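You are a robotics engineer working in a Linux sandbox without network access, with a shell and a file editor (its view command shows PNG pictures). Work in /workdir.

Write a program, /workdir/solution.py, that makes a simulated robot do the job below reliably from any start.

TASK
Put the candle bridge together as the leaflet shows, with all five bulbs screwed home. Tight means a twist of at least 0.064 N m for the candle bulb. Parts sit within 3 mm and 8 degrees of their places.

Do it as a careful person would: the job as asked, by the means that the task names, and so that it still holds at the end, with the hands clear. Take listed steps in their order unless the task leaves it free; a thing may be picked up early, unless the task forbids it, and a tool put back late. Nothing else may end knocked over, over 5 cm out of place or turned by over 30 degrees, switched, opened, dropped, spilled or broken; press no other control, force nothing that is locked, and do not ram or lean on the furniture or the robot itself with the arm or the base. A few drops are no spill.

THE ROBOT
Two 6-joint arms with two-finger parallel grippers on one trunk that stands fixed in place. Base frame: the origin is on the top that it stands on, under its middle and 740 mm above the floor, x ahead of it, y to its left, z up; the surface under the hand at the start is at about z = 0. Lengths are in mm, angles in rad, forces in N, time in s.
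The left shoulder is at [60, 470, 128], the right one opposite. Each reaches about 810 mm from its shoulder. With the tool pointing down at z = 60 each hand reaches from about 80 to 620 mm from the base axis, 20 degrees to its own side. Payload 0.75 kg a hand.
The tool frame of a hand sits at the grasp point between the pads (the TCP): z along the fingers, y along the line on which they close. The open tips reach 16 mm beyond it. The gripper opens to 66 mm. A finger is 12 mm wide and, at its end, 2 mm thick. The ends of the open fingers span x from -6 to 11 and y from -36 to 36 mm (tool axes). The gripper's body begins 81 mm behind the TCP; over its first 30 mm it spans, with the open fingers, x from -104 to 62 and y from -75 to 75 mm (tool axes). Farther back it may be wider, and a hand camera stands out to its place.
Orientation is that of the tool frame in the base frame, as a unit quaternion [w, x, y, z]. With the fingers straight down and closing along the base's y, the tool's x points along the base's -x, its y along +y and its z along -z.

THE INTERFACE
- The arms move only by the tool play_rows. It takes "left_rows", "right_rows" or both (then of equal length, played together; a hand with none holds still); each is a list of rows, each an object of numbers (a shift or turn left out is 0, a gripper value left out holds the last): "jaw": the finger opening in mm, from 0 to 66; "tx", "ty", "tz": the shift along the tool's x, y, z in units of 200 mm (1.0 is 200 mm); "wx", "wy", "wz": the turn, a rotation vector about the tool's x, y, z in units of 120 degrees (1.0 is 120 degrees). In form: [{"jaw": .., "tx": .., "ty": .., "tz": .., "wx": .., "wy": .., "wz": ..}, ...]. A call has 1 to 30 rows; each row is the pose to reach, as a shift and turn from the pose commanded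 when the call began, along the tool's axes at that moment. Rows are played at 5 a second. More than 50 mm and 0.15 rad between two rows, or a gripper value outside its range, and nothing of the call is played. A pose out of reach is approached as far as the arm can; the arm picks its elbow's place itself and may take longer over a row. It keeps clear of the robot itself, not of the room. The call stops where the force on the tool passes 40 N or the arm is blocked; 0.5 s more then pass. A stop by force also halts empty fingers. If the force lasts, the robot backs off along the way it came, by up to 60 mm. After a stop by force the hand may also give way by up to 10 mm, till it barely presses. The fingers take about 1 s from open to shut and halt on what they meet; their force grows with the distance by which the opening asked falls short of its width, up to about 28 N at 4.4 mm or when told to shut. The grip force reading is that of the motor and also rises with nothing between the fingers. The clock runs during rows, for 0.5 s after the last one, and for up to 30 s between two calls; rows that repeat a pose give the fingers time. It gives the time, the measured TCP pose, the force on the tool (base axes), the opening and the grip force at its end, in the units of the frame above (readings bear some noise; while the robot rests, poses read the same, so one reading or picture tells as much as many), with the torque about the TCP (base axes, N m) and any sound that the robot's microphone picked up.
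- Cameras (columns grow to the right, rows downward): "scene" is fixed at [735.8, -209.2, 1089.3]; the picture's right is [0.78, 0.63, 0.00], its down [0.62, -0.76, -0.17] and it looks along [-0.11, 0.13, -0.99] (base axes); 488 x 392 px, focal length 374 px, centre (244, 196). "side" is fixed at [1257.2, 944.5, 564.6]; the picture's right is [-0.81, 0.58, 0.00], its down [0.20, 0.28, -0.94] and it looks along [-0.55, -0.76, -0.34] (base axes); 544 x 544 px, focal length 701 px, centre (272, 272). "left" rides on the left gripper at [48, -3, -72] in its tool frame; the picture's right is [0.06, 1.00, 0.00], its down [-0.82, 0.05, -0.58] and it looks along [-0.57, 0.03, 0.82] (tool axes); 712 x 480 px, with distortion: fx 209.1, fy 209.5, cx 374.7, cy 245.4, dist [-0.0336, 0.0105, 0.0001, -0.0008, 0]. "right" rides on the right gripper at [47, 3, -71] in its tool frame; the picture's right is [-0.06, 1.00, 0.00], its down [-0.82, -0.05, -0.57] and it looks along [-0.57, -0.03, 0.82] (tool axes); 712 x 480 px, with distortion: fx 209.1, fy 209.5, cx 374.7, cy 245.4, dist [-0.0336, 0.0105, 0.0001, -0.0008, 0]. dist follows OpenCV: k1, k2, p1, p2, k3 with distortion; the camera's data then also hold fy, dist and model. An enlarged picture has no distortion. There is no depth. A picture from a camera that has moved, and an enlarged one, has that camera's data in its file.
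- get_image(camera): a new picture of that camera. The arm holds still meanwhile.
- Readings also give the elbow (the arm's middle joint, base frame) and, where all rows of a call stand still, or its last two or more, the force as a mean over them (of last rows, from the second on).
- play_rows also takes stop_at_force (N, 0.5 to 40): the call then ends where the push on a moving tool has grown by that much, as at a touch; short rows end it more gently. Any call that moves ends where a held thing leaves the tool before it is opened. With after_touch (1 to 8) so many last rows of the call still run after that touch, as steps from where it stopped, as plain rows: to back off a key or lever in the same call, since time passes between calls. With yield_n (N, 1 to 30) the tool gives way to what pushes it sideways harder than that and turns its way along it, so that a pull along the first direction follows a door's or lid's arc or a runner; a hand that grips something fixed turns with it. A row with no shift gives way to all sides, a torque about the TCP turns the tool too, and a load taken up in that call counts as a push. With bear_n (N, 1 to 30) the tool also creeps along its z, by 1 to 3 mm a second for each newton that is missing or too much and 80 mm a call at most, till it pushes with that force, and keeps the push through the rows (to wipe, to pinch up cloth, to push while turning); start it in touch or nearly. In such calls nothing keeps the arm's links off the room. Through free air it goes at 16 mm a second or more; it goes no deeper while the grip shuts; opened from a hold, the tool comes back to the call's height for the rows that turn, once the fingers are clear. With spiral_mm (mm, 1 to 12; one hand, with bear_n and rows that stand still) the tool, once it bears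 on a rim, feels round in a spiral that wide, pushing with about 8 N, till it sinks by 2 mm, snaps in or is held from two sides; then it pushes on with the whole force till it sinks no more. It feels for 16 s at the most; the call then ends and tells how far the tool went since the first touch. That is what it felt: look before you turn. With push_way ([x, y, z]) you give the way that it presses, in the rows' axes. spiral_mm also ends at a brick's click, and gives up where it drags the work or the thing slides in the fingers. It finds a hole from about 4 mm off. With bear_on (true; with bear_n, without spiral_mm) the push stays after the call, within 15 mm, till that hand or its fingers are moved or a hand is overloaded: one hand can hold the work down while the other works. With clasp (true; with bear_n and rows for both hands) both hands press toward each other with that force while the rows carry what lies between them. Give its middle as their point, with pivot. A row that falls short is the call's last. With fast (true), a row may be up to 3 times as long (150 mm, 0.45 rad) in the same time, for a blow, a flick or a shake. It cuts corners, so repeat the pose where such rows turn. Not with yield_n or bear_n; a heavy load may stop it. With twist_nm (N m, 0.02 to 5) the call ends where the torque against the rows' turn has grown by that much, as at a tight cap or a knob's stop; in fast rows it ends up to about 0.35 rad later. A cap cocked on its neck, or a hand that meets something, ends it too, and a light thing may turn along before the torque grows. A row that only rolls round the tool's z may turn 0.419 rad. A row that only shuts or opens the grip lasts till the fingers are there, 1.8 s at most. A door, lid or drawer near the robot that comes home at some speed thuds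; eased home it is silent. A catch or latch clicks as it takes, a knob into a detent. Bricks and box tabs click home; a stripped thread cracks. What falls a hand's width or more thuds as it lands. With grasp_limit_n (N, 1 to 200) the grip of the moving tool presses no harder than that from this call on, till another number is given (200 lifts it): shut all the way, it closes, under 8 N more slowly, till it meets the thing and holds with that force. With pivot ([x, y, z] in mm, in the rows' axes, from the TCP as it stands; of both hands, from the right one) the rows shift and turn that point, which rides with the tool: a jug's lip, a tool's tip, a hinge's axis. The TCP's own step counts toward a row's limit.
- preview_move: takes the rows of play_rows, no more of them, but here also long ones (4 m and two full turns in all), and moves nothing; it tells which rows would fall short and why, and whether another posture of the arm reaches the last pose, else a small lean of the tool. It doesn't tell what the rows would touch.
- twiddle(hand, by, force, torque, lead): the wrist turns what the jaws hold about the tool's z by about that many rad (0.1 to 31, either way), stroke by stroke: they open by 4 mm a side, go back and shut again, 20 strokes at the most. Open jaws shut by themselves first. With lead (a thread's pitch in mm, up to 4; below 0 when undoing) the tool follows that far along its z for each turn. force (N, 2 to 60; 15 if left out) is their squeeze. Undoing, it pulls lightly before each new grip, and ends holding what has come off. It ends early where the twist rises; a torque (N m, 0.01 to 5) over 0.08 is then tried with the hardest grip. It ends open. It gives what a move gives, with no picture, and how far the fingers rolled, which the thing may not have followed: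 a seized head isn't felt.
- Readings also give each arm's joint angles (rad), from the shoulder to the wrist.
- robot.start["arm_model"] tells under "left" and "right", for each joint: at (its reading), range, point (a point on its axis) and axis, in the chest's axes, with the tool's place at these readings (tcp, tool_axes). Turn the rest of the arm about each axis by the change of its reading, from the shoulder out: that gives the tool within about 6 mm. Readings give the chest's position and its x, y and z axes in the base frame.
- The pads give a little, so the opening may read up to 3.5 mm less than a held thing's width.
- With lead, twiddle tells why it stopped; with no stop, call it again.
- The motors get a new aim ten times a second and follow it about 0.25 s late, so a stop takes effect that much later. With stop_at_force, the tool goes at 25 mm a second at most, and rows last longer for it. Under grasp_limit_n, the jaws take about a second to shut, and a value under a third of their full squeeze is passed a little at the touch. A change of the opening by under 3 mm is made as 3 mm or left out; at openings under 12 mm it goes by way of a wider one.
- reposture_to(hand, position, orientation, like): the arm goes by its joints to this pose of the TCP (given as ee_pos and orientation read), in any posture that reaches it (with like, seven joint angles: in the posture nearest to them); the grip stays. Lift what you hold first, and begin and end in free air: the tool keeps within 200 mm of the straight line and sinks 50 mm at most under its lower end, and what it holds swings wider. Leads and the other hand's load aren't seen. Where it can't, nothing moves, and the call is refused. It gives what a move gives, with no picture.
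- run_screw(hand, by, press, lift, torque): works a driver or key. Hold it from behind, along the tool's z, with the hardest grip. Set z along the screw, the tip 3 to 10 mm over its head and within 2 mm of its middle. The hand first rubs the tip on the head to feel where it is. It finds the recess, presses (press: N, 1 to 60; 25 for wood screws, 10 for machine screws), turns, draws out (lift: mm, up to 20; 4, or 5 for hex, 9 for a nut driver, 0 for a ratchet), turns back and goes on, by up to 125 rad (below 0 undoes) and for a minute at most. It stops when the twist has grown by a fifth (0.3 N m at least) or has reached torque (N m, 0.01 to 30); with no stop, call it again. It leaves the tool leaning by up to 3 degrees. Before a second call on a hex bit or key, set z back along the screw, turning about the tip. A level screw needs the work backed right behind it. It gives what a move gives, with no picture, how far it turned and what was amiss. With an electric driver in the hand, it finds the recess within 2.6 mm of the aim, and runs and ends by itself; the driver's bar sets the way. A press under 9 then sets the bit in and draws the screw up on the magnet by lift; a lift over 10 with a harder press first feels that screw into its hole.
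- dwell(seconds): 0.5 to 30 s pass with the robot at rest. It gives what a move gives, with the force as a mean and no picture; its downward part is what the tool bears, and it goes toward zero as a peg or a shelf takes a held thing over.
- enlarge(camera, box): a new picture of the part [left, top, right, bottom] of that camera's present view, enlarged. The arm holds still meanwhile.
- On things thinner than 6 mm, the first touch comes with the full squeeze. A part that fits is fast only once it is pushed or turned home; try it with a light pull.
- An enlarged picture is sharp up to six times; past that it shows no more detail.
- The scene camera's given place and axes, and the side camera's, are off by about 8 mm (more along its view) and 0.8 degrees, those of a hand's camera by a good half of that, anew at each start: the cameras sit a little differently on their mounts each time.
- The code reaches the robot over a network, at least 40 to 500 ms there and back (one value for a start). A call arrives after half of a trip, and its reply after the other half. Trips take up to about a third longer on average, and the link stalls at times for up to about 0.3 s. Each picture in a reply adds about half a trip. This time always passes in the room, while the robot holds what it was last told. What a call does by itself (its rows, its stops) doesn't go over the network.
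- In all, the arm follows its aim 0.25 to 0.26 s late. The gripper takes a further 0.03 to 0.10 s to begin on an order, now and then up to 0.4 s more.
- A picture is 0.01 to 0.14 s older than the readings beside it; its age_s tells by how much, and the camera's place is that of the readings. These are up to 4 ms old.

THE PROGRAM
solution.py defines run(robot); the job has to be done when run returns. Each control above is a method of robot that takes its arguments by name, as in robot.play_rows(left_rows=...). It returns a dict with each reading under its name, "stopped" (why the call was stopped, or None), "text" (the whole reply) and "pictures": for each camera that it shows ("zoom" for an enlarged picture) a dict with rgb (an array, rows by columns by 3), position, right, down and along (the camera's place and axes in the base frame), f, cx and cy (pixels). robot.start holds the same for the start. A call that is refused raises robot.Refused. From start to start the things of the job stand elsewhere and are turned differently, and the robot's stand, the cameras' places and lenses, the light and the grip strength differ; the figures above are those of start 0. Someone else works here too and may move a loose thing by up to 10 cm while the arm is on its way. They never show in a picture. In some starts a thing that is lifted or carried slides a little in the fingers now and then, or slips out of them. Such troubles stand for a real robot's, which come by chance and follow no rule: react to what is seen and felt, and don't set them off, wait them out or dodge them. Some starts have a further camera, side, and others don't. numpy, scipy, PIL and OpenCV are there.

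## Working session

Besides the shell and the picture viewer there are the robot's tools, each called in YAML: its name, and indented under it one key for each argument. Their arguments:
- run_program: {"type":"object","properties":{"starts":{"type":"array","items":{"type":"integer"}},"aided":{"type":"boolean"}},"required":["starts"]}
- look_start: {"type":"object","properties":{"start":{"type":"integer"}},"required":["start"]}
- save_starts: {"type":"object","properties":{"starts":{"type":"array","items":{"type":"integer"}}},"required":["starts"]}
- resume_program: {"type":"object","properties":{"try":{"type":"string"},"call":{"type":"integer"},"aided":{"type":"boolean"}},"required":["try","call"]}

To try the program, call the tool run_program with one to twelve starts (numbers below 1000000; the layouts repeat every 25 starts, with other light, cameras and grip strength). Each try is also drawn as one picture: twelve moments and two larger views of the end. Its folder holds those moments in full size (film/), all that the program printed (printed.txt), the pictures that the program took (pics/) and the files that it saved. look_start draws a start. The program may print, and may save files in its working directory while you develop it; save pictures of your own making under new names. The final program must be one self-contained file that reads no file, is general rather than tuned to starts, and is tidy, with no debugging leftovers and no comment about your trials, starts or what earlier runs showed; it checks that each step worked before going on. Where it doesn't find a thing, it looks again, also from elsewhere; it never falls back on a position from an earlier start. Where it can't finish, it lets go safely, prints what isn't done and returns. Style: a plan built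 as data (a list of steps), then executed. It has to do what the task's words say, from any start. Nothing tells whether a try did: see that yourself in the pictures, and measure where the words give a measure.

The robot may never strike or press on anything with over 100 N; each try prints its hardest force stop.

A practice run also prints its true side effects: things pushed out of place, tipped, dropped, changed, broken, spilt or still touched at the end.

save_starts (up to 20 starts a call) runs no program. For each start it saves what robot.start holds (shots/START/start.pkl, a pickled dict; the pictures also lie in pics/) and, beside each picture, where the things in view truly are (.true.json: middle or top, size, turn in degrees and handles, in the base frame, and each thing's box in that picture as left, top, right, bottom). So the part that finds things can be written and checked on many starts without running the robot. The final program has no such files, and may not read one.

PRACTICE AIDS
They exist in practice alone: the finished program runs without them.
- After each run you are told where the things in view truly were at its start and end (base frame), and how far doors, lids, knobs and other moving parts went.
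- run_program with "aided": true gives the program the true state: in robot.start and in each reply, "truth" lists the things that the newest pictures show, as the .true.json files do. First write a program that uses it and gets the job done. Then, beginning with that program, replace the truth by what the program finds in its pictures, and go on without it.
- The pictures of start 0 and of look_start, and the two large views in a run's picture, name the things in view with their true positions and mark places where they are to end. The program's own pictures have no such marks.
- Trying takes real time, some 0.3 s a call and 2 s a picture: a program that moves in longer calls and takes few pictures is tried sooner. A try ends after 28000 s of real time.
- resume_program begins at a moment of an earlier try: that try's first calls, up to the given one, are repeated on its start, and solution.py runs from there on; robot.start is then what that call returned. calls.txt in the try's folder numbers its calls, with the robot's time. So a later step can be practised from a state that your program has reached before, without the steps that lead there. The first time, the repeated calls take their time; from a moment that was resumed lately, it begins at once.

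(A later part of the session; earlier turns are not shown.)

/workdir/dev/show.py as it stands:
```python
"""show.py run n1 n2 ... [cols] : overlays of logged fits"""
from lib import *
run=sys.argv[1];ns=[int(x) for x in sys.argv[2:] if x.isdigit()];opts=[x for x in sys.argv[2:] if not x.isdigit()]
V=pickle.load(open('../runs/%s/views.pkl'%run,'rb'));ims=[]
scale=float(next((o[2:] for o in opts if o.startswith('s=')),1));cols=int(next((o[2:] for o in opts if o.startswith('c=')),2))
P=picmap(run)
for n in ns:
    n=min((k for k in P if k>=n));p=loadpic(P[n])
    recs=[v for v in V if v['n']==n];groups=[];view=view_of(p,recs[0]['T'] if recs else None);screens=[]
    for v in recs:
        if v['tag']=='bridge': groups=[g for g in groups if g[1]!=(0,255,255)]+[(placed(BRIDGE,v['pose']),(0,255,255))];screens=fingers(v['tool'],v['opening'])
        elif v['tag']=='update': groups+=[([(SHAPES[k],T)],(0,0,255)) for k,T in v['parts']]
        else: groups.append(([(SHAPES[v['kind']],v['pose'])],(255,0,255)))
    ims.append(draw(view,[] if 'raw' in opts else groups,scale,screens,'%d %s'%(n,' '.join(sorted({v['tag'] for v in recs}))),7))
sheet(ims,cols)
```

```bash
cd /workdir; cat src/d_arm.py src/b_models.py
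```

```text
# ---------------------------------------------------------------- the arms

UPPER_ARM, ELBOW_OFFSET, FOREARM, HAND = 305.85, 0.19596, 300.0, 199.7
JOINT_LOW = np.array([-2.6, -1.2, 0.42, -2.9, 0.25, -2.95])
JOINT_HIGH = np.array([2.6, 1.17, 2.9, 2.9, 2.13, 2.95])
# A joint comes to rest SAG beyond its command, less PLAY in the direction that it last moved.
SAG = np.array([0.0, 8.5, 9.5, 0.0, -0.5, 0.0]) / 1000
PLAY = np.array([4.6, 11.5, 8.5, 2.5, 3.0, 5.6]) / 1000
# The big joints stick and slip, so small sideways corrections fall mostly to the wrist.
STEERING = np.array([0.2, 0.4, 0.15, 1.0, 1.0, 0.3])
# What may be amiss in an arm: joint zeros, the camera's shift and turn on its mount, the foot's shift and tilt.
AMISS = np.array([0.02, 0.012, 0.012] + [0.025] * 3 + [3.5] * 3 + [0.006] * 3 + [20, 20, 3] + [0.005] * 2)
POSE_NOISE = np.diag([0.25] * 3 + [0.0008] * 3) ** 2
WIDE_OPEN = 66.0


class Mishap(Exception):
    """Something did not go as planned."""


class Stopped(Mishap):
    """The robot ended a move early."""


def chain(q):
    """Elbow, wrist and tool pose for joint angles (... x 6), reckoned from the shoulder."""
    waist = rot_z(q[..., 0])
    elbow = (waist @ rot_y(q[..., 1] + ELBOW_OFFSET))[..., 2] * UPPER_ARM
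    forearm = waist @ rot_y(q[..., 1] + q[..., 2])
    wrist = elbow + forearm[..., 2] * FOREARM
    R = forearm @ rot_z(q[..., 3]) @ rot_y(q[..., 4]) @ rot_z(q[..., 5])
    return elbow, wrist, pose(R, wrist + R[..., 2] * HAND)


def unchain(T):
    """Joint angles for tool poses (... x 4 x 4) reckoned from the shoulder; the arm is stretched if too short."""
    x, y, z = np.moveaxis(T[..., :3, 3] - T[..., :3, 2] * HAND, -1, 0)
    cosine = (x * x + y * y + z * z - UPPER_ARM ** 2 - FOREARM ** 2) / (2 * UPPER_ARM * FOREARM)
    bend = np.arccos(np.clip(cosine, -1, 1))
    lean = np.arctan2(np.hypot(x, y), z) - np.arctan2(FOREARM * np.sin(bend), UPPER_ARM + FOREARM * np.cos(bend))
    waist = np.arctan2(y, x)
    M = np.swapaxes(rot_z(waist) @ rot_y(lean + bend), -1, -2) @ T[..., :3, :3]
    return np.stack([waist, lean - ELBOW_OFFSET, bend + ELBOW_OFFSET, np.arctan2(M[..., 1, 2], M[..., 0, 2]),
                     np.arccos(np.clip(M[..., 2, 2], -1, 1)), np.arctan2(M[..., 2, 1], -M[..., 2, 0])], -1)


def within_limits(q):
    return ((q > JOINT_LOW) & (q < JOINT_HIGH)).all(-1)


def tool_axes(bearing, tilt, roll):
    """A tool that points down, tilted towards a bearing; with no roll its camera is on the near, lower side."""
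    return rot_z(bearing) @ rot_y(np.pi - np.asarray(tilt)) @ rot_z(roll)


def paced(path, step=32.0, swing=0.12):
    """A joint path cut anew into rows that start and end gently."""
    fine = np.vstack([np.linspace(a, b, 12, endpoint=False) for a, b in zip(path, path[1:])] + [path[-1:]])
    T = chain(fine)[2]
    moves = twist_between(T[:-1], T[1:])
    effort = np.max([np.linalg.norm(moves[:, :3], axis=1) / step, np.linalg.norm(moves[:, 3:], axis=1) / swing,
                     np.abs(np.diff(fine, axis=0)).max(1) / 0.14], 0)
    done = np.r_[0, np.cumsum(effort + 1e-9)]
    if done[-1] < 2:
        marks = np.linspace(0, done[-1], int(done[-1] * 2) + 2)[1:]
    else:
        marks = np.r_[np.linspace(0.4, done[-1] - 0.7, int(done[-1] - 1.1) + 2), done[-1] - 0.2, done[-1]]
    return np.stack([np.interp(marks, done, fine[:, j]) for j in range(6)], 1)


class Arm:
    """One arm with its camera. Poses are true ones: the arm learns from pictures what is amiss in its readings."""

    def __init__(self, robot, side):
        self.robot, self.side = robot, side
        self.outward = 1.0 if side == 'left' else -1.0
        self.shoulder = np.array([60.0, 470 * self.outward, 128.0])
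        self.read(robot.start)
        picture = robot.start['pictures'][side]
        self.read_mount = inverse(shifted(chain(self.q)[2], self.shoulder)) @ camera_pose(picture)
        self.focal, self.middle = picture['f'], np.array([picture['cx'], picture['cy']])
        self.size = np.array(picture['rgb'].shape[1::-1], float)
        self.balance = np.ones(3)
        self.command, self.jaw, self.held = self.q - SAG * 0.6, WIDE_OPEN, None
        self.forget()

    def forget(self):
        self.sightings, self.amiss, self.doubt = [], np.zeros(len(AMISS)), np.eye(len(AMISS))
        self.calibrated, self.misses = False, 0
        self.zeros, self.mount, self.foot = self.build(self.amiss)

    def read(self, reply):
        w, x, y, z = reply[self.side + '_orientation']
        R = Rotation.from_quat([x, y, z, w]).as_matrix()
        self.q = unchain(pose(R, np.array(reply[self.side + '_ee_pos']) - self.shoulder))
        self.opening, self.force = reply[self.side + '_opening'], np.array(reply[self.side + '_force'])

    def build(self, amiss):
        e = amiss * AMISS
        return e[:6], nudged(self.read_mount, e[6:12]), pose(turn([e[15], e[16], 0]), self.shoulder + e[12:15])

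    def tool_at(self, q):
        return self.foot @ chain(q + self.zeros)[2]

    def joints_for(self, T):
        return unchain(inverse(self.foot) @ T) - self.zeros

    @property
    def tool(self):
        return self.tool_at(self.q)

    @property
    def camera(self):
        return self.tool @ self.mount

    @property
    def load_foot(self):
        return (self.tool @ self.held.grip)[:3, 3]

    def camera_slopes(self, q):
        """The camera's poses at some joint angles, and their twists with each thing amiss (N x 6 x 17)."""
        cameras = self.tool_at(q) @ self.mount
        slopes = []
        for change in 0.01 * np.eye(len(AMISS)):
            zeros, mount, foot = self.build(self.amiss + change)
            slopes.append(twist_between(cameras, foot @ chain(q + zeros)[2] @ mount) / 0.01)
        return cameras, np.stack(slopes, -1)

    def learn(self, camera, cov):
        """Take in where the camera truly is at the present joint angles."""
        self.sightings.append((self.q, camera, np.linalg.inv(2 * cov + POSE_NOISE)))
        q, seen, weights = (np.array(column) for column in zip(*self.sightings))
        trust = np.ones(len(q))
        for _ in range(3):
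            cameras, A = self.camera_slopes(q)
            misses = twist_between(cameras, seen)
            WA = weights @ A * trust[:, None, None]
            self.doubt = np.linalg.inv(np.einsum('nik,nil->kl', A, WA) + np.eye(len(AMISS)))
            step = self.doubt @ (np.einsum('nik,ni->k', WA, misses) - self.amiss)
            misses -= A @ step
            trust = 1 / (1 + (np.einsum('ni,nij,nj->n', misses, weights, misses) / 25) ** 2)
            self.amiss = self.amiss + step
            self.zeros, self.mount, self.foot = self.build(self.amiss)

    def camera_spread(self):
        """The twists, as columns, by which the camera may be off its reckoned pose."""
        A = self.camera_slopes(self.q[None])[1][0]
        return np.linalg.cholesky(A @ self.doubt @ A.T + 4 * POSE_NOISE)

    def look(self, zoom, at=None):
        """A view from the hand's camera, enlarged about a point; by default about the middle of its upper half."""
        centre = self.middle * (1, 0.5)
        if at is not None:
            local = apply(inverse(self.camera), at)
            centre = self.middle + self.focal * local[:2] / max(local[2], 1.0)
        corner = np.clip(centre - self.size / zoom / 2, 0, self.size - self.size / zoom)
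        box = [int(round(x)) for x in (*corner, *(corner + self.size / zoom))]
        picture = self.robot.enlarge(camera=self.side, box=box)['pictures']['zoom']
        self.q = unchain(shifted(camera_pose(picture) @ inverse(self.read_mount), -self.shoulder))
        return view_of(picture, self.camera, self.balance)

    def send(self, commands, **options):
        """Play commanded joint angles as rows."""
        gap = twist_between(chain(self.command)[2], chain(commands[0])[2])
        rows_for_gap = int(max(dist(gap[:3]) / 45, dist(gap[3:]) / 0.14)) + 1
        commands = np.vstack([np.linspace(self.command, commands[0], rows_for_gap + 1)[1:], commands[1:]])
        for first in range(0, len(commands), 30):
            part = commands[first:first + 30]
            steps = twist_between(pose(), inverse(chain(self.command)[2]) @ chain(part)[2])
            steps /= [200] * 3 + [120 * DEG] * 3
            rows = [dict(zip(('tx', 'ty', 'tz', 'wx', 'wy', 'wz'), map(float, s)), jaw=self.jaw) for s in steps]
            reply = self.robot.play_rows(**{self.side + '_rows': rows}, **options)
            self.read(reply)
            self.command = self.q - SAG if reply['stopped'] else part[-1]
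            if reply['stopped']:
                raise Stopped(f"the {self.side} arm was stopped: {reply['stopped']}")

    def play(self, rows, touching=False, **options):
        """Go through joint angles, leading each joint by its play; in free air the command is then reckoned anew."""
        commands, rest, command = [], self.q, self.command
        for q in rows:
            moving = np.abs(q - rest) > 0.0004
            command = np.where(moving, q - SAG + PLAY * np.sign(q - rest), command)
            rest = np.where(moving, q, rest)
            commands.append(command)
        far = np.abs(rows[-1] - self.q) > 0.05
        self.send(np.array(commands), **options)
        if not touching:
            self.command = self.command + np.where(far, 0.6, 0.4) * (self.q - rest)

    def follow(self, path, step=32.0, **options):
        self.play(paced(np.vstack([self.q, path]), step), **options)

    def line(self, start, end):
        """Joint angles along a straight way between two tool poses."""
        twist = twist_between(start, end)
        n = int(max(dist(twist[:3]) / 12, dist(twist[3:]) / 0.08)) + 1
        return self.joints_for(np.array([nudged(start, twist * k / n) for k in range(1, n + 1)]))

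    def slide(self, T, step=20.0, **options):
        self.follow(self.line(self.tool, T), step, **options)

    def settle(self, T, tolerance=(1.0, 1.0, 1.5), point=(0, 0, 0), tries=6):
        """Bring a point of the tool to where it is at the pose T; gives the miss."""
        miss = apply(self.tool, point) - apply(T, point)
        for _ in range(tries):
            if dist(miss / tolerance) < 1 and dist(twist_between(self.tool, T)[3:]) < 0.02:
                break
            self.slide(T)
            miss = apply(self.tool, point) - apply(T, point)
        return miss

    def ease(self, point, goal, way, step, gate, tolerance=0.9):
        """Bring a point of the tool to a goal in short steps, or as far as it goes freely; gives the distance left.

        The point is steered onto the straight way by the time that it is as far from the goal as the gate.
        At the end the strain is taken off the joints, so that the hand stays put while its fingers move."""
        ahead = self.joints_for(shifted(self.tool, goal - apply(self.tool, point))) - self.q
        sense, owed = np.sign(ahead) * (np.abs(ahead) > 0.004), np.zeros(6)
        command = self.command + sense * np.maximum(0.8 * PLAY - sense * (self.command - self.q + SAG), 0)
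        free = np.inf
        for count in range(36):
            q, here = self.q, apply(self.tool, point)
            J = np.array([apply(T, point) - here for T in self.tool_at(q + 1e-4 * np.eye(6))]).T / 1e-4
            left, behind, push = (goal - here) @ way, way @ J @ owed, -self.force @ way
            free = min(free, max(push, 2)) if count else free
            aside, strain = goal - here - left * way, J @ owed - behind * way
            if left < 0.5 or dist(aside) > 9 or push > free + 9 or behind > (5 if push > free + 3 else 14):
                break
            forward = min(left, step) * np.clip(2 - dist(aside) / (tolerance + 0.25 * abs(left - gate)), 0.25, 1)
            wanted = strain + 0.7 * aside
            sideways = STEERING * (np.linalg.pinv(J * STEERING) @ (wanted * min(1, 4 / (dist(wanted) + 1e-9)) - strain))
            change = self.joints_for(shifted(self.tool, forward * way)) - q + sideways
            command = command + change
            self.send(np.linspace(self.command, command, 3)[1:])
            owed = (owed + change - (self.q - q)) * (0.6 if (apply(self.tool, point) - here) @ way > forward / 2 else 1)
        self.send((command - owed - 0.6 * PLAY * sense)[None])
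        return (goal - apply(self.tool, point)) @ way

    def grip(self, jaw, force=200):
        self.jaw = float(np.clip(jaw, 0, WIDE_OPEN))
        self.send(self.command[None], grasp_limit_n=force)
        return self.opening

    def spread_fingers(self):
        """Have the fingers open wide with the next move, unless they hold something."""
        if not self.held:
            self.jaw = WIDE_OPEN


# ---------------------------------------------------------------- the things of the job

BASE_TOP = 20.8
STEP_TOPS = (44.3, 68.3, 92.3, 68.3, 44.3)
POST_HEIGHT = 64.5
POST_FEET = [np.array([-20.0, 82.5 * (k - 2), z]) for k, z in enumerate(STEP_TOPS)]
TREE_HOLES = [np.array([31.0, y, BASE_TOP]) for y in (-125.0, -42.0, 42.0, 125.0)]

POST = Lathe([(0, 0, BRASS, 0), (7.45, 0, BRASS, 1), (7.45, 61.3, BRASS, 0), (6.5, POST_HEIGHT, BRASS, 1),
              (5.45, POST_HEIGHT, DARK, 1), (5.45, 53, DARK, 0), (0, 53, DARK, 0)])
BRIDGE = ([(Block((-50, -220.1, 6.0), (50, 220.1, BASE_TOP), RED), pose())]
          + [(Block((-43.6, -half, low), (3.6, half, top), RED), pose())
             for half, low, top in ((199.7, BASE_TOP, 44.1), (116.9, 44.1, 68.1), (34.4, 68.1, 92.1))]
          + [(POST, pose(p=p)) for p in POST_FEET]
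          + [(Bore(4.2), pose(p=p)) for p in TREE_HOLES])

# The rack with pegs for the sleeves, the stand with holes for trees and bulbs, and the leaflet on its prop.
RACK_TOP, STAND_TOP = 12.0, 20.0
RACK_PEGS = [np.array([64.0 * k, -40.0, RACK_TOP]) for k in range(-2, 3)]
STAND_HOLES = {'tree': [np.array([64.0 * k - 96, -35.0, STAND_TOP]) for k in range(4)],
               'bulb': [np.array([64.0 * k, 35.0, STAND_TOP]) for k in range(-2, 3)]}
PEG = Lathe([(0, 0, WOOD, 0), (6, 0, WOOD, 0), (6, 14.5, WOOD, 1), (0, 14.5, WOOD, 0)])
LEANING = pose(rot_y(-30 * DEG))
FIXTURES = {
    'bridge': BRIDGE,
    'rack': ([(Block((-159.8, -79.7, 0), (159.8, 79.7, RACK_TOP), WOOD, False), pose())]
             + [(PEG, pose(p=p)) for p in RACK_PEGS]),
    'stand': ([(Block((-160, -70, 0), (160, 70, STAND_TOP), PLAIN, False), pose())]
              + [(Bore(r), pose(p=p)) for kind, r in (('tree', 4.4), ('bulb', 5.2)) for p in STAND_HOLES[kind]]),
    'leaflet': [(Block((-2, -211, 0), (0, 211, 304), PLAIN), LEANING)],
}
LEAFLET_SPACE = Hull([(x, y, z) for x, z in ((8, -5), (-148, 270), (-160, 270), (-205, -5)) for y in (-219, 219)])
BEYOND_TABLE = Block((-8, -2000, -10), (2000, 2000, 1), PLAIN)

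SHAPES = {
    'tree': Lathe([(0, 0, WOOD, 0), (2.6, 0, WOOD, 1), (4, 1.6, WOOD, 0), (4, 12, GREEN, 1), (8.9, 12, GREEN, 1),
                   (8.9, 25.85, GREEN, 1), (5.15, 28.65, GREEN, 0), (7.6, 28.65, GREEN, 1), (2.85, 36.55, GREEN, 0),
                   (5.35, 36.55, GREEN, 1), (0.6, 46.3, GREEN, 0), (0, 46.3, GREEN, 0)]),
    'cup': Lathe([(8.1, 0.7, BRASS, 1), (18, 0.7, BRASS, 1), (18, 10.9, BRASS, 1), (16.4, 10.9, BRASS, 1),
                  (16.4, 2.4, BRASS, 1), (8.1, 2.4, BRASS, 1)]),
    'sleeve': Lathe([(8.9, 0, WHITE, 1), (10.95, 0, WHITE, 1), (10.95, 60, WHITE, 1), (8.9, 60, DARK, 1)]),
    'bulb': Lathe([(0, 0, PLAIN, 0), (2.6, 0, PLAIN, 0), (4.55, 2, PLAIN, 0), (4.55, 10.3, PLAIN, 0),
                   (8.95, 10.3, WHITE, 1), (8.95, 22.3, GLASS, 1), (9.2, 27, GLASS, 0), (8.45, 33, GLASS, 0),
                   (6.85, 40, GLASS, 0), (4.6, 47, GLASS, 0), (1, 55.6, GLASS, 0), (0, 56.1, GLASS, 0)]),
}

# A finger from its tip back, in the tool frame: z, least x, most x, and its two faces as y beyond half the opening.
FINGER = np.array([(16, -0.7, 9.7, 0, 1.5), (-30, -19.5, 23, 5, 23.5), (-50, -27, 28.5, 7.2, 27),
                   (-76, -20, 20, 8, 28)])


def finger_hull(grown):
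    return Hull([(x, y, z + grown) for z, left, right, inner, outer in FINGER
                 for x in (left - grown, right + grown) for y in (inner - grown, outer + grown)])


def mirrored(hull):
    return Hull(hull.corners * (1, -1, 1))


FINGER_SCREENS = (mirrored(finger_hull(1.8)), finger_hull(1.8))


def fingers(tool, opening, hulls=FINGER_SCREENS):
    return [(hull, tool @ pose(p=(0, sign * opening / 2, 0))) for hull, sign in zip(hulls, (-1, 1))]
```

```bash
cd /workdir; cat src/h_plan.py
```

```text
# ---------------------------------------------------------------- room for the hand

def hand_points():
    """Points on the hand (tool frame), on which side of the jaw each rides, and how many of them are the fingers'."""
    finger = []
    for z in (16, 11, 5, -3, -13, -25, -38, -50, -63):
        left, right, inner, outer = (np.interp(-z, -FINGER[:, 0], FINGER[:, k]) for k in range(1, 5))
        finger += [(x, outer, z) for x in np.linspace(left, right, 3 if z > 0 else 4)]
        finger += [(left, inner, z), (right, inner, z)]
    finger = np.array(finger)
    body = [(x, y, -76) for x in (-19, 0, 19) for y in np.linspace(-75, 75, 11)]
    body += [(x, y, -98) for x in (-19, 19) for y in (-75, 75)] + [(x, y, -97) for x in (-35, 32) for y in (-25, 0, 25)]
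    body += [(x, y, z) for x in (42, 62) for y in (-8, 8) for z in (-72, -94)]
    body += [(x, y, z) for x, z in ((-114, -118), (-105, -96), (-84, -105), (-62, -114), (-48, -105))
             for y in (-23, 0, 23)]
    body += [(40 * np.cos(a), 40 * np.sin(a), z) for a in np.arange(8) * np.pi / 4 for z in (-135, -190)]
    sides = np.r_[np.full(len(finger), -1), np.ones(len(finger)), np.zeros(len(body))]
    return np.float32(np.vstack([finger * (1, -1, 1), finger, body])), np.float32(sides), 2 * len(finger)


HAND_POINTS, JAW_SIDES, FINGER_POINTS = hand_points()
ARM_POINTS = 8
# Room sideways (by its number) and below that fingers, body and arm must have, should have and would like,
# and what each lack costs; last, the room on a journey.
ROOM_SIZES = (0, 2, 4, 8, 14, 42, 60)
ROOM_NEEDS = np.repeat([((0, 0), (1, 1), (2, 2), (4, 18)), ((2, 4), (3, 7), (4, 12), (4, 20)),
                        ((5, 40), (5, 50), (6, 60), (6, 62))],
                       (FINGER_POINTS, len(HAND_POINTS) - FINGER_POINTS, ARM_POINTS), 0).astype(np.int32)
ROOM_COSTS = (np.inf, 1.2, 0.4)
SKINS = {kind: shape.skin(0.7)[:, :3] for kind, shape in SHAPES.items()}
LONGEST = 598.0


class Room:
    """The heights of all that stands on the table, widened by several margins."""

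    def __init__(self, world, without=()):
        self.cells, heights, self.snags = world.terrain.cells, world.terrain.heights.copy(), world.snags
        pegs = [apply(T, PEG.skin(0.7)[:, :3]) for shape, T in world.solids('rack') if shape is PEG]
        sheet = np.mgrid[-205:8:0.7, -219:219:0.7, 0:1].reshape(3, -1).T
        sheet[:, 2] = np.interp(sheet[:, 0], (-205, -160, -148, 8), (0, 270, 270, 0))
        X = np.vstack(pegs + [apply(world.fixtures['leaflet'], sheet)]
                      + [apply(part.T, SKINS[part.kind]) for part in world.parts if part not in without])
        np.maximum.at(heights.ravel(), self.cells(X), np.round(X[:, 2]).astype(np.int16))
        self.maps = np.array([cv2.dilate(heights, cv2.getStructuringElement(
            cv2.MORPH_ELLIPSE if r < 20 else cv2.MORPH_RECT, (2 * r + 1,) * 2)) for r in ROOM_SIZES])

    def spare(self, X, needs):
        return (X[..., 2] - needs[:, 1] - self.maps.take(self.cells(X) + needs[:, 0] * self.maps[0].size)).min(-1)

    @staticmethod
    def points(arm, q, jaw):
        elbow, wrist, tool = chain(q + arm.zeros)
        tool = np.float32(arm.foot @ tool)
        hand = HAND_POINTS @ np.swapaxes(tool[:, :3, :3], 1, 2) + tool[:, None, :3, 3]
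        hand += JAW_SIDES[:, None] * (tool[:, :3, 1] * np.float32(jaw / 2).reshape(-1, 1))[:, None]
        links = [elbow * 0.6, elbow * 0.8] + [elbow + (wrist - elbow) * t for t in np.linspace(0, 1, ARM_POINTS - 2)]
        return np.concatenate([hand, np.float32(apply(arm.foot, np.stack(links, 1)))], 1)

    def cost(self, arm, q, jaw):
        """How cramped the arm is at each set of joint angles."""
        X, cost, k = self.points(arm, q, jaw), np.zeros(len(q)), np.arange(len(q))
        for rung in (2, 1, 0):
            k = k[self.spare(X[k], ROOM_NEEDS[:, rung]) < 0]
            cost[k] = ROOM_COSTS[rung]
        return cost

    def headroom(self, arm, q):
        """The height that the arm and its load have to spare on a journey, at each set of joint angles."""
        spare = self.spare(self.points(arm, q, max(arm.jaw, arm.opening)), ROOM_NEEDS[:, 3])
        if arm.held:
            T = arm.tool_at(q) @ arm.held.grip
            load = arm.held.part.shape.corners @ np.swapaxes(T[:, :3, :3], 1, 2) + T[:, None, :3, 3]
            spare = np.minimum(spare, self.spare(load, ROOM_NEEDS[:1, 3]))
        return spare


def raised(tools, by):
    """Tool poses moved as nearly upwards as they can be with a thing staying between the open fingers."""
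    across = tools[..., :3, 1]
    return shifted(tools, by * unit(UP - across * across[..., 2:]))


def column(arm, T):
    """Joint angles on the way up from a tool pose, every 10 mm, drawn in where the arm is too short."""
    rises = np.arange(0.0, 380, 10)[:, None]
    slanting = np.minimum(rises, 0 if arm.held else 30)
    tools = shifted(raised(T, slanting), (rises - slanting) * UP)
    wrists = tools[:, :3, 3] - tools[:, :3, 2] * HAND - arm.foot[:3, 3]
    longest = np.clip(dist(wrists[0]), LONGEST, LONGEST + 3)
    beyond = np.hypot(*wrists[:, :2].T) - np.sqrt(np.maximum(longest ** 2 - wrists[:, 2] ** 2, 200 ** 2))
    path = arm.joints_for(shifted(tools, -unit(wrists * (1, 1, 0)) * np.maximum(beyond, 0)[:, None]))
    for below, q in zip(path, path[1:]):
        if np.abs(q - below)[3:].max() > 0.3 or q[4] < JOINT_LOW[4] + 0.03:
            q[3:] = below[3:]
        np.clip(q, JOINT_LOW, JOINT_HIGH, out=q)
    return path


def first_clear(room, arm, path):
    return int(np.argmax(np.r_[room.headroom(arm, path[:-1]) >= 0, True]))


def clear_above(room, arm, T, least=0):
    path = column(arm, T)
    return arm.tool_at(path[max(least, first_clear(room, arm, path))])


def route(room, arm, goal):
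    """The lowest clear way to a tool pose, as three joint paths: up, across and down."""
    columns = [column(arm, T) for T in (arm.tool, goal)]
    clear = [first_clear(room, arm, path) for path in columns]
    heights = [arm.tool_at(path)[:, 2, 3] for path in columns]
    for level in range(0, 460, 15):
        up, down = (path[:max(k, np.searchsorted(z, level)) + 1] for path, k, z in zip(columns, clear, heights))
        across = np.linspace(up[-1], down[-1], int(np.abs(up[-1] - down[-1]) @ (70, 70, 50, 20, 20, 12)) + 2)
        if room.headroom(arm, across).min() >= -2:
            return up, across, down[::-1]
    return None


# ---------------------------------------------------------------- choosing grips and carries

PAD = np.array([4.5, 0.0, 11.0])
BEARINGS = np.arange(90) * 4 * DEG
ABOVE, FALL = 14.0, 6.0
JAW_ROOM = (7.0, 3.5)
SQUEEZES = {'tree': 27, 'cup': 16, 'sleeve': 16, 'bulb': 18}
# A part is held gently by its ends; a bulb is held lightly while its thread takes, so as not to jolt the bridge.
GENTLE_SQUEEZE, ENTRY_SQUEEZE, SCREW_SQUEEZE = 9, 7, 25
# The camera sees little of a part that points at it, and from under a level hand little of the bridge, the less the
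# higher up the part is held.
LEAN_RISKS = ((-78, -65, -55, -45, -12, 0, 55, 65, 78, 90, 110), (0.3, 0.1, 0.2, 0.7, 0.7, 0, 0, 0.2, 1.5, 3.5, 0.6))
# A cup or a tree's hole that is seen edge-on is hard to aim with.
EDGE_ON_RISKS = {'tree': 1.2, 'cup': 6.0, 'sleeve': 0.0, 'bulb': 0.0}


def grip_pose(height, lean, pad=PAD):
    """A part's pose in the tool when a point of the pads is at a height on its axis and the tool leans from it."""
    R = rot_y(np.pi - lean * DEG)
    return inverse(pose(R, height * UP - R @ pad))


def centred(grip):
    """A part's pose in the tool once the pads have shut on its sides; one held by its ends stays as it is."""
    if abs(grip[1, 2]) > 0.7:
        return grip
    pinched = apply(grip, apply(inverse(grip), PAD) * UP)
    return nudged(grip, np.r_[0, -pinched[1], 0, turn_onto(grip[:3, 2], grip[:3, 2] * (1, 0, 1))], pinched)


class Grips:
    """Ways to hold a part: for each one its pose in the tool, its width between the pads and a risk."""

    def __init__(self, rows):
        self.rows = rows
        self.poses, self.widths, self.risks = (np.array(values) for values in zip(*rows))


def firm_grips(kind, heights):
    leans = [0] + [sign * lean for lean in (12, 24, 35, 45, 55, 65, 78, 90, 110, 130) for sign in (1, -1)]
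    return Grips([(grip_pose(height, lean), 2 * SHAPES[kind].r,
                   risk + np.interp(lean, *LEAN_RISKS) + 1.2 * (height > 40 and 60 < lean < 100))
                  for height, risk in heights for lean in leans])


def slight_grips(kind, heights):
    """Holds with the very fingertips or from end to end, good enough to shift a part along the table."""
    shape = SHAPES[kind]
    rows = [(grip_pose(height, lean, np.array([x, 0, 13.5])), 2 * shape.r, 1.0 + 0.3 * (x != 4.5))
            for height in heights for lean in range(-150, 180, 10)
            for x in (4.5, 4.5 - 3 * np.sign(lean * np.cos(lean * DEG)))]
    for angle, x in itertools.product((90, -90), (4.5, 2.5, 6.5)):
        R = rot_about(0, angle * DEG)
        rows.append((pose(R, (x, 0, 11) - R @ shape.centre), shape.top - shape.bottom, 1.2 + 0.3 * (x != 4.5)))
    return Grips(rows)


FIRM = {'tree': firm_grips('tree', ((20, 0), (24.5, 0.1))), 'cup': firm_grips('cup', ((6.5, 0), (9, 0.15))),
        'sleeve': firm_grips('sleeve', ((30, 0.1), (48, 0))), 'bulb': firm_grips('bulb', ((17.5, 0), (23, 0.4)))}
SLIGHT = {'tree': slight_grips('tree', (15, 20, 25)), 'cup': slight_grips('cup', (6, 9)),
          'sleeve': slight_grips('sleeve', (8, 30, 52)), 'bulb': slight_grips('bulb', (14, 20, 27, 32))}


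def strain(arm, tools):
    """Joint angles for tool poses, and how awkward each is; infinite where it is out of reach."""
    q = arm.joints_for(tools)
    length = np.linalg.norm(tools[..., :3, 3] - tools[..., :3, 2] * HAND - arm.foot[:3, 3], axis=-1)
    cost = (np.maximum(length - 560, 0) / 36) ** 2 + 0.5 * (1 + tools[..., 2, 2]) + 0.5 * np.abs(tools[..., 2, 1])
    cost += 0.08 * q[..., 3] ** 2 + 0.02 * q[..., 5] ** 2 + 3 * np.maximum(0.5 - q[..., 4], 0)
    inside = ((q > JOINT_LOW + 0.04) & (q < JOINT_HIGH - 0.06)).all(-1)
    return q, np.where(inside & (length < LONGEST) & (tools[..., 2, 2] < 0.1), cost, np.inf)


def judge(room, arm, tools, widths, lift):
    """The cost of each tool pose for taking or leaving a part of some width, and the jaw opening to use."""
    q, cost = strain(arm, tools)
    k, widths = cost < np.inf, np.broadcast_to(widths, cost.shape)
    above, there = strain(arm, raised(tools[k], lift))
    cost[k] = np.where(np.abs(above - q[k]).max(1, initial=0) < 0.8, np.maximum(cost[k], there), np.inf)
    cramped, jaws = np.full(cost.shape, np.inf), np.zeros(cost.shape)
    for spare, risk in zip(JAW_ROOM, (0.0, 0.5)):
        jaw = np.minimum(widths + 2 * spare, WIDE_OPEN)
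        tight = np.where((cost < np.inf) & (cramped > risk), risk, np.inf)
        k = tight < np.inf
        tight[k] += room.cost(arm, q[k], jaw[k])
        k = (tight < np.inf) & (np.abs(tools[..., 2, 1]) > 0.1)
        tight[k] = np.maximum(tight[k], room.cost(arm, arm.joints_for(raised(tools[k], 15)), jaw[k]))
        jaws, cramped = np.where(tight < cramped, jaw, jaws), np.minimum(cramped, tight)
    return cost + cramped, jaws


class Holds:
    """For a part's pose, each grip's best tool pose about the part's axis, with its cost and its jaw opening."""

    def __init__(self, room, arm, T, grips, lift):
        tools = (T @ pose(rot_z(BEARINGS)))[None] @ inverse(grips.poses)[:, None]
        cost, jaws = judge(room, arm, tools, grips.widths[:, None], lift)
        for snag in room.snags:
            near = np.linalg.norm(tools[..., :3, 3] - snag[:3, 3], axis=-1) < 15
            cost += near * ((tools[..., :3, :3] * snag[:3, :3]).sum((-2, -1)) > 1 + 2 * np.cos(25 * DEG))
        beside = sum(np.minimum(np.roll(cost, by, 1), 4) for by in (-2, -1, 1, 2)) / 4
        cost = 0.85 * cost + 0.15 * beside
        best = np.arange(len(tools)), cost.argmin(1)
        self.cost, self.tools, self.jaws = cost[best], tools[best], jaws[best]


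def pick_poses(part):
    """A sleeve is the same from either end."""
    T = axis_pose(part.T[:3, 3], part.axis, UP if abs(part.axis[2]) < 0.99 else (1, 0, 0))
    if part.kind == 'sleeve' and part.axis[2] < 0.8:
        return [T, T @ pose(rot_y(np.pi), (0, 0, part.shape.top))]
    return [T]


def table_spots(world, room, kind, lying):
    """Clear patches of the table before the bridge and beside the boards."""
    shape, B = SHAPES[kind], world.fixtures['bridge']
    places = [np.array([x, y, 0.0]) for x, y in itertools.product(B[0, 3] + np.array([-115, 115]), (-90, -30, 30, 90))]
    places += [np.array([x, y, 0.0]) for x, y in itertools.product((330, 460), (-560, -490, -340, 340, 490, 560))]
    places = [p for p in places if room.maps[6 if lying else 5].take(room.cells(p)) == 0
              and p[0] < world.fixtures['edge'][0, 3] - 80]
    if not lying:
        return [Spot(kind, None, p - shape.bottom * UP, risk=0.3) for p in places if kind in ('cup', 'sleeve')]
    axes = directions(np.pi / 2, np.arange(8) * np.pi / 4)
    nearest = [min(places, key=lambda p: dist(p, (400, side * 400, 0))) for side in (-1, 1) if places]
    return [Spot(kind, None, p + shape.r * UP - axis * shape.centre[2], axis=axis, risk=3.0)
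            for p in nearest for axis in axes]


class Carry:
    """An arm takes a part at a tool pose to a spot, on its way to a seat if any; grip is its pose in the tool."""

    def __init__(self, cost, arm, part, T, tool, jaw, width, spot):
        self.cost, self.arm, self.part, self.spot = cost, arm, part, spot
        self.tool, self.jaw, self.width = tool, jaw, width
        self.grip = self.steady_grip = inverse(tool) @ T
        self.seat, self.failures = None, 0
        self.squeeze = GENTLE_SQUEEZE if width > 40 else SQUEEZES[part.kind]


class Planner:
    """Finds the first carry on the cheapest way of some parts of one kind to a seat, or else to the table."""

    CARRY = 2.0

    def __init__(self, world, arms, kind, seat=None, without=()):
        self.world, self.arms, self.kind, self.without = world, arms, kind, without
        self.room, self.known = Room(world, without), {}
        self.upright = [spot for spot in SOCKET_SPOTS + SEATS['bulb'] if spot.kind == kind and world.is_free(spot)]
        self.upright += table_spots(world, self.room, kind, False)
        self.lying = table_spots(world, self.room, kind, True)
        self.goals = [seat] if seat else [spot for spot in self.upright + self.lying if not spot.fixture]

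    def holds(self, arm, spot, grips, fall=0.0):
        depth = spot.let_go - (0 if spot.fixture else fall)
        return Holds(self.room, arm, spot.pose(self.world, depth), grips, spot.let_go + ABOVE)

    def costs(self, spot):
        """The cost of each arm and firm grip at a spot."""
        if spot not in self.known:
            grips = FIRM[self.kind]
            edge_on = (spot in SEATS[self.kind]) & (grips.poses[:, 2, 2] > -np.cos(50 * DEG))
            costs = np.array([self.holds(arm, spot, grips).cost for arm in self.arms])
            self.known[spot] = costs + EDGE_ON_RISKS[self.kind] * edge_on
        return self.known[spot]

    def stages(self):
        """Ever more spots, each with the cost of getting on from it to a goal, and the cost that is good enough."""
        for stations, good_enough in (([], 6.5), (self.upright, 13.0), (self.upright + self.lying, 16.0)):
            spots = self.goals + [spot for spot in stations if spot not in self.goals]
            there = np.array([self.costs(spot) for spot in spots])
            left = np.array([spot.risk * (not spot.fixture) if spot in self.goals else np.inf for spot in spots])
            for _ in range(3):
                onward = there + FIRM[self.kind].risks + self.CARRY + (there + left[:, None, None]).min(0)
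                left = np.minimum(left, onward.min((1, 2)) + [spot.risk for spot in spots])
            yield spots, left, good_enough

    def first_carry(self, parts):
        rooms = {part: Room(self.world, [part, *self.without]) for part in parts}
        places = [(part, T, a, arm) for part in parts for T in pick_poses(part) for a, arm in enumerate(self.arms)]
        grips, choices = FIRM[self.kind], []
        picks = [Holds(rooms[part], arm, T, grips, 25.0) for part, T, _, arm in places]

        def choose(place, holds, grips, onward, spots):
            part, T, _, arm = place
            total = onward + holds.cost + grips.risks + self.CARRY
            s, g = np.unravel_index(total.argmin(), total.shape)
            if total[s, g] < np.inf:
                hold = holds.tools[g], holds.jaws[g], grips.widths[g]
                choices.append(Carry(total[s, g], arm, part, T, *hold, spots[s]))

        def best():
            return min(choices, key=lambda carry: carry.cost + carry.part.failures, default=None)

        for spots, left, good_enough in self.stages():
            there = np.array([self.costs(spot) for spot in spots]) + left[:, None, None]
            for place, holds in zip(places, picks):
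                choose(place, holds, grips, there[:, place[2]], spots)
            if choices and best().cost < good_enough:
                return best()
        flat = [k for k, spot in enumerate(spots) if not spot.fixture and left[k] < np.inf]
        for place in places if flat else ():
            part, T, _, arm = place
            cost = Holds(rooms[part], arm, T, SLIGHT[self.kind], 12.0).cost + SLIGHT[self.kind].risks
            if cost.min() < np.inf:
                grips = Grips([SLIGHT[self.kind].rows[g] for g in np.argsort(cost)[:8]])
                onward = np.array([self.holds(arm, spots[k], grips).cost + left[k] for k in flat])
                choose(place, Holds(rooms[part], arm, T, grips, 12.0), grips, onward, [spots[k] for k in flat])
        return best()

    def leave(self, carry):
        """The spot, the tool pose there and the jaw opening that suit the grip that a part is truly held in."""
        grips = Grips([(carry.grip, carry.width, 0.0)])
        if carry.spot and self.world.is_free(carry.spot):
            holds = self.holds(carry.arm, carry.spot, grips, FALL)
            if holds.cost[0] < np.inf:
                return carry.spot, holds.tools[0], holds.jaws[0]
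        spots, left, _ = list(self.stages())[-1]
        holds = [self.holds(carry.arm, spot, grips, FALL) for spot in spots]
        total = np.minimum(left, 50) + [hold.cost[0] for hold in holds]
        k = total.argmin()
        return (spots[k], holds[k].tools[0], holds[k].jaws[0]) if total[k] < np.inf else None


def carried_along(tool, old, new):
    """A tool pose moved with a part, without following the part's turn about its own axis."""
    return nudged(tool, np.r_[new[:3, 3] - old[:3, 3], turn_onto(old[:3, 2], new[:3, 2])], old[:3, 3])


def viewpoint(room, arm, at, solids, aside=0.0, distance=210.0):
    """A clear tool pose from which the camera sees a point between the fingers, from a bearing beside the arm's own."""
    bearing = np.arctan2(*(at - arm.shoulder)[1::-1])
    swing, tilt, roll = np.mgrid[-60:61:30, 0:61:15, -150:151:50].reshape(3, -1) * DEG
    R = tool_axes(bearing + swing, tilt, roll)
    sight = R @ unit((-0.35, 0, 1))
    tools = pose(R, at - distance * sight - R @ arm.mount[:3, 3])
    q, cost = strain(arm, tools)
    cost += 3 * np.linalg.norm(sight - directions(152 * DEG, bearing + aside), axis=1) + 0.1 * np.abs(q - arm.q).sum(1)
    cost[room.headroom(arm, q) < 0] = np.inf
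    order = [k for k in np.argsort(cost)[:30] if cost[k] < np.inf]
    return next((tools[k] for k in order if not hidden(solids, at - distance * sight[k], at[None])[0]), None)


SHOVE_GRIPS = np.array([grip_pose(0, sign * lean) for lean in (50, 70, 90, 110, 130) for sign in (1, -1)])
SHOVE_JAW = 5.0


def clear_shifts(world, room, arms, part):
    """Level shifts that keep a part clear of all else and on the table, each with how bad a place it leads to."""
    core = part.centre + 0.75 * (apply(part.T, SKINS[part.kind][::20]) - part.centre)
    around = np.vstack([r * directions(np.pi / 2, BEARINGS) for r in (25, 40, 55)])
    for way in directions(np.pi / 2, BEARINGS[::2]):
        for shift in np.arange(5, 75, 5)[:, None] * way:
            X = core + shift
            if (X[:, 2] <= room.maps[0].take(room.cells(X))).any() or X[:, 0].max() > world.fixtures['edge'][0, 3] - 30:
                break
            if round(dist(shift)) in (25, 45, 70):
                T = shifted(part.T, shift)
                grip = min(Holds(room, arm, T, FIRM[part.kind], 25.0).cost.min() for arm in arms)
                crowding = (room.maps[0].take(room.cells(part.centre + shift + around)) > part.centre[2]).mean()
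                yield min(grip, 8) + 4 * crowding + 1 - abs(way @ part.axis), shift


def shove_tool(room, bare, arm, start, shift):
    """The best tool pose for lowering the fingertips to a start and moving them by a shift, after its cost."""
    tools = (axis_pose(start, shift, UP) @ pose(rot_z(BEARINGS[::2])))[:, None] @ inverse(SHOVE_GRIPS)
    tools = tools.reshape(-1, 4, 4)
    cost = judge(room, arm, tools, SHOVE_JAW - 2 * JAW_ROOM[1], 25.0)[0]
    for along in np.linspace(0, shift, 7)[1:]:
        k = cost < np.inf
        q, there = strain(arm, shifted(tools[k], along))
        cost[k] = np.maximum(cost[k], there + bare.cost(arm, q, SHOVE_JAW))
    return cost.min(), tools[cost.argmin()]


def best_shove(world, arms, part):
    """The arm, the tool pose behind a low part and the shift that push it to where it is easier to grip."""
    room, bare = Room(world), Room(world, [part])
    floor = float(world.terrain.least.take(room.cells(part.centre)))
    skin, best = apply(part.T, SKINS[part.kind]), (np.inf, None)
    shifts = clear_shifts(world, bare, arms, part) if part.centre[2] < floor + 19 else ()
    for (badness, shift), aside, arm in itertools.product(sorted(shifts, key=lambda pair: pair[0]), (0, 3, -3), arms):
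        if badness < best[0]:
            way = unit(shift)
            rear = skin[skin @ way < (skin @ way).min() + 5].mean(0) - 14 * way + aside * np.cross(UP, way)
            cost, tool = shove_tool(room, bare, arm, np.r_[rear[:2], floor + 9], shift + 6 * way)
            best = min(best, (badness + cost + abs(aside) / 6, (arm, tool, shift)), key=lambda pair: pair[0])
    return best[1]


SCREW_GRIPS = np.array([grip_pose(18, 0, np.array([3, 0, 11]))]
                       + [grip_pose(18.5, lean) for lean in (15, 25, 35, 45, 55, 65)])
SCREW_JAW = 32.0


def longest_stroke(room, arms, T):
    """The arm, the grip and the bearings of the longest clockwise turn that a hand can give a bulb."""
    strokes = []
    for arm, (g, grip) in itertools.product(arms, enumerate(SCREW_GRIPS)):
        tools = T @ pose(rot_z(-BEARINGS)) @ inverse(grip)
        q, cost = strain(arm, tools)
        cost[cost < np.inf] += room.cost(arm, q[cost < np.inf], SCREW_JAW) * 3
        linked = (np.maximum(cost, np.roll(cost, -1)) < 3) & (np.abs(q - np.roll(q, -1, 0)).max(1) < 0.2)
        for first in np.nonzero(linked & ~np.roll(linked, 1))[0]:
            arc = np.argmin(np.roll(linked, -first)) * BEARINGS[1]
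            strokes.append((arc * (1.5 if g == 0 else 1 - 0.03 * g), arm, grip, -BEARINGS[first], arc))
    return max(strokes, key=lambda stroke: stroke[0])[1:] if strokes else None
```

```bash
cd /workdir/dev; W=220 ./L 047_start418 1085 1140 2>&1 | head -90
```

```text
1086 1775 settle [ 0.4 -0.6 0.8] calls 4
1087 1776 grip 0 16.4 Tq [0.0, -0.13, 0.01] F [-2.5, -1.7, -0.4]
1088 1782 before opening Tq [0.0, 0.08, 0.05] F [-7.3, -13.5, 0.6]
1089 1784 grip 32 32.5 Tq [-0.05, 0.02, -0.01] F [-0.3, 0.3, 0.8]
1089 1784 turned 2.23 of 2.23 False off [-1.5 0.7 -0.2]
1090 1790 settle [0.3 0. 1.8] calls 0
1091 1790 bridge n314 f0.86 l0.66 [ 1.4 -1.4 0.9] [ 0.2 0.5 -0. ]
1091 1790 bulb_depth bulb n95 f0.72 l0.65 [-0.5 0.8 -0.3] 0.5
1091 1790 depth 9.54 [454.6 4.9 157.2]
1094 1793 settle [-0.3 0.3 -0.8] calls 3
1095 1795 grip 0 16.4 Tq [-0.09, 0.09, 0.04] F [6.6, 4.2, 7.6]
1096 1799 REPLY stopped in row 14 (right hand): the torque grew by the amount asked; the commanded pose is now the measured on []
1096 1799 before opening Tq [-0.13, 0.05, -0.18] F [0.1, 1.5, 3.0]
1097 1800 grip 32 32.2 Tq [-0.01, 0.04, -0.03] F [-0.6, -0.1, -0.3]
1097 1800 turned 1.25 of 2.23 True off [-0.4 0.5 -0.4]
1100 1805 settle [0.9 0.8 3.7] calls 2
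1101 1805 bridge n562 f0.87 l0.69 [0.7 0.3 1. ] [-0.1 0.1 -0.1]
1101 1805 bulb_depth bulb n96 f0.74 l0.67 [-0.5 0.2 0. ] 0.5
1101 1805 depth 10.05 [454.2 5.2 157.3]
1105 1810 settle [-0.6 -0.6 -1.2] calls 4
1106 1812 grip 0 16.4 Tq [-0.01, -0.11, -0.14] F [-5.7, -3.8, -0.4]
1107 1813 REPLY stopped in row 4 (right hand): the torque grew by the amount asked; the commanded pose is now the measured one []
1107 1813 before opening Tq [0.02, -0.14, -0.23] F [-6.1, -3.7, 0.6]
1108 1815 grip 32 32.5 Tq [-0.07, 0.03, -0.02] F [-2.6, -3.2, -0.5]
1108 1815 turned 0.19 of 2.23 True off [-2.1 0.3 3. ]
1111 1818 settle [ 0.9 0.6 -1.9] calls 2
1112 1818 bridge n365 f0.86 l0.64 [0.6 0.8 0.3] [-0.1 0.2 -0. ]
1112 1818 bulb_depth bulb n101 f0.74 l0.64 [-0.5 -0.2 0.3] 0.6
1112 1818 depth 9.95 [454.3 5. 157. ]
1114 1821 bridge n183 f0.63 l0.25 [-0.3 2.8 -0.2] [0.7 0.1 0.3]
1114 1821 check_seats tree n0 f0.00 l0.00 [0. 0. 0.] 0.0
1114 1821 check_seats tree n40 f0.71 l0.62 [-1.4 -0.8 -0.3] 4.6
1114 1821 check_seats tree n0 f0.00 l0.00 [0. 0. 0.] 0.0
1114 1821 check_seats tree n41 f0.76 l0.70 [-1.6 0.2 0.2] 3.3
1114 1821 check_seats cup n0 f0.00 l0.00 [0. 0. 0.] 0.0
1114 1821 check_seats cup n0 f0.00 l0.00 [0. 0. 0.] 0.0
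1114 1821 check_seats cup n77 f0.23 l0.11 [-2.5 -0.2 -1.3] 0.2
1114 1821 check_seats cup n0 f0.00 l0.00 [0. 0. 0.] 0.0
1114 1821 check_seats cup n0 f0.00 l0.00 [0. 0. 0.] 0.0
1114 1821 check_seats sleeve n0 f0.00 l0.00 [0. 0. 0.] 0.0
1114 1821 check_seats sleeve n0 f0.00 l0.00 [0. 0. 0.] 0.0
1114 1821 check_seats sleeve n76 f0.31 l0.24 [-3.7 -0.4 0.2] 2.9
1114 1821 check_seats sleeve n0 f0.00 l0.00 [0. 0. 0.] 0.0
1114 1821 check_seats sleeve n0 f0.00 l0.00 [0. 0. 0.] 0.0
1114 1821 check_seats bulb n0 f0.00 l0.00 [0. 0. 0.] 0.0
1114 1821 check_seats bulb n0 f0.00 l0.00 [0. 0. 0.] 0.0
1114 1821 check_seats bulb n52 f0.31 l0.19 [-2.3 -0.7 -0.7] 3.0
1114 1821 seats False [('cup', 0, 1), ('sleeve', 0, 1), ('bulb', 0, 1)]
1114 1821 INSPECT cup
1118 1836 bridge n773 f0.79 l0.59 [-1.3 1.3 0.4] [ 0.1 -0. -0. ]
1118 1836 check_seats tree n0 f0.00 l0.00 [0. 0. 0.] 0.0
1118 1836 check_seats tree n34 f0.24 l0.24 [-0.8 0.3 -1.4] 0.9
1118 1836 check_seats tree n35 f0.68 l0.64 [-0.1 -0.2 0.2] 0.3
1118 1836 check_seats tree n41 f0.76 l0.72 [ 0. -0.2 0.2] 0.6
1118 1836 check_seats cup n0 f0.00 l0.00 [0. 0. 0.] 0.0
1118 1836 check_seats cup n62 f0.62 l0.35 [ 0.6 -0.1 0.6] 1.0
1118 1836 check_seats cup n58 f0.65 l0.56 [ 0. -0.3 0.1] 0.4
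1118 1836 check_seats cup n43 f0.51 l0.47 [ 0.4 -0.1 0.6] 0.8
1118 1836 check_seats cup n36 f0.52 l0.46 [-0. -0.1 -0.3] 0.3
1118 1836 check_seats sleeve n0 f0.00 l0.00 [0. 0. 0.] 0.0
1118 1836 check_seats sleeve n68 f0.83 l0.80 [ 0.7 -0.5 0.3] 0.1
1118 1836 check_seats sleeve n57 f0.78 l0.61 [ 0.3 -0.5 0.9] 1.6
1118 1836 check_seats sleeve n44 f0.78 l0.65 [-0.2 -1.2 1.5] 0.5
1118 1836 check_seats sleeve n35 f0.73 l0.68 [ 0.2 -0.3 0.9] 1.0
1118 1836 check_seats bulb n31 f0.81 l0.76 [-0.5 -0.2 -0.3] 0.5
1118 1836 check_seats bulb n35 f0.75 l0.60 [-0.5 -0. -0.2] 0.1
1118 1836 check_seats bulb n50 f0.83 l0.76 [-0.4 0.1 -0.1] 0.3
1118 1836 seats True []
1118 1836 TAKE left bulb [660.8 259. 28. ] tilt0 h23/45 jaw32 > bridge[-20 82] 3.4 cpu122
1120 1841 update [('bulb', [660, 257, 28], 0, 0.73)]
1120 1841 pinpoint bulb n45 f0.81 l0.67 [0.1 0.3 0.2] 1.7 [660.9 257.8 28.3] tilt1
1122 1843 pinpoint bulb n113 f0.80 l0.57 [0. 0.3 0.1] 2.1 [660.9 258. 28.3] tilt3
1129 1852 ease 16.1/1.2/2/1 12.2/0.1/2/0 7.3/1.2/1/0 1.4/1.6/2/0 -1.1/1.8/2/0 -2.6/1.0/0/4 miss [-0.5 -0.9 -2.6] F [4.8, -0.1, -0.2]
1130 1854 grip 0 16.8 Tq [0.0, 0.09, 0.01] F [2.4, 0.2, 0.3]
1132 1855 check_grip bulb True n113/0.74 n113/0.74 [0.2 0.5 0.1] 4.3
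1132 1855 INSERT bulb bridge[-20 82] h21/41 jaw32 q [-0.8 0.2 1.7 -0.1 0.5 0. ]
1134 1860 check_grip bulb True n63/0.74 n63/0.74 [ 0.4 -0.4 -0.4] 0.9
1134 1860 bridge n532 f0.77 l0.69 [ 0.5 -0.3 0.4] [ 0. 0. -0.1]
1136 1864 grip 0 17.1 Tq [0.07, 0.1, 0.05] F [-0.1, 0.0, 2.3]
1137 1864 check_grip bulb True n79/0.70 n80/0.70 [0. 0.1 0.1] 0.2
1137 1864 bridge n708 f0.80 l0.69 [ 0.2 -0.1 0.7] [ 0.1 0. -0.1]
```

```bash
cd /workdir/dev; python3 show.py 047_start418 1112 1114 1118 1134 s=1.0 c=2; sed -n 1108,1120p ../runs/047_start418/calls.txt | cut -c1-260
```

```text
1108 1815.0 s play_rows
1109 1816.7 s play_rows
1110 1817.8 s play_rows
1111 1818.8 s play_rows
1112 1819.0 s enlarge
1113 1821.3 s play_rows
1114 1821.5 s enlarge
1115 1829.0 s play_rows
1116 1830.1 s play_rows
1117 1836.1 s play_rows
1118 1836.3 s enlarge
1119 1841.6 s play_rows
1120 1841.8 s enlarge
```

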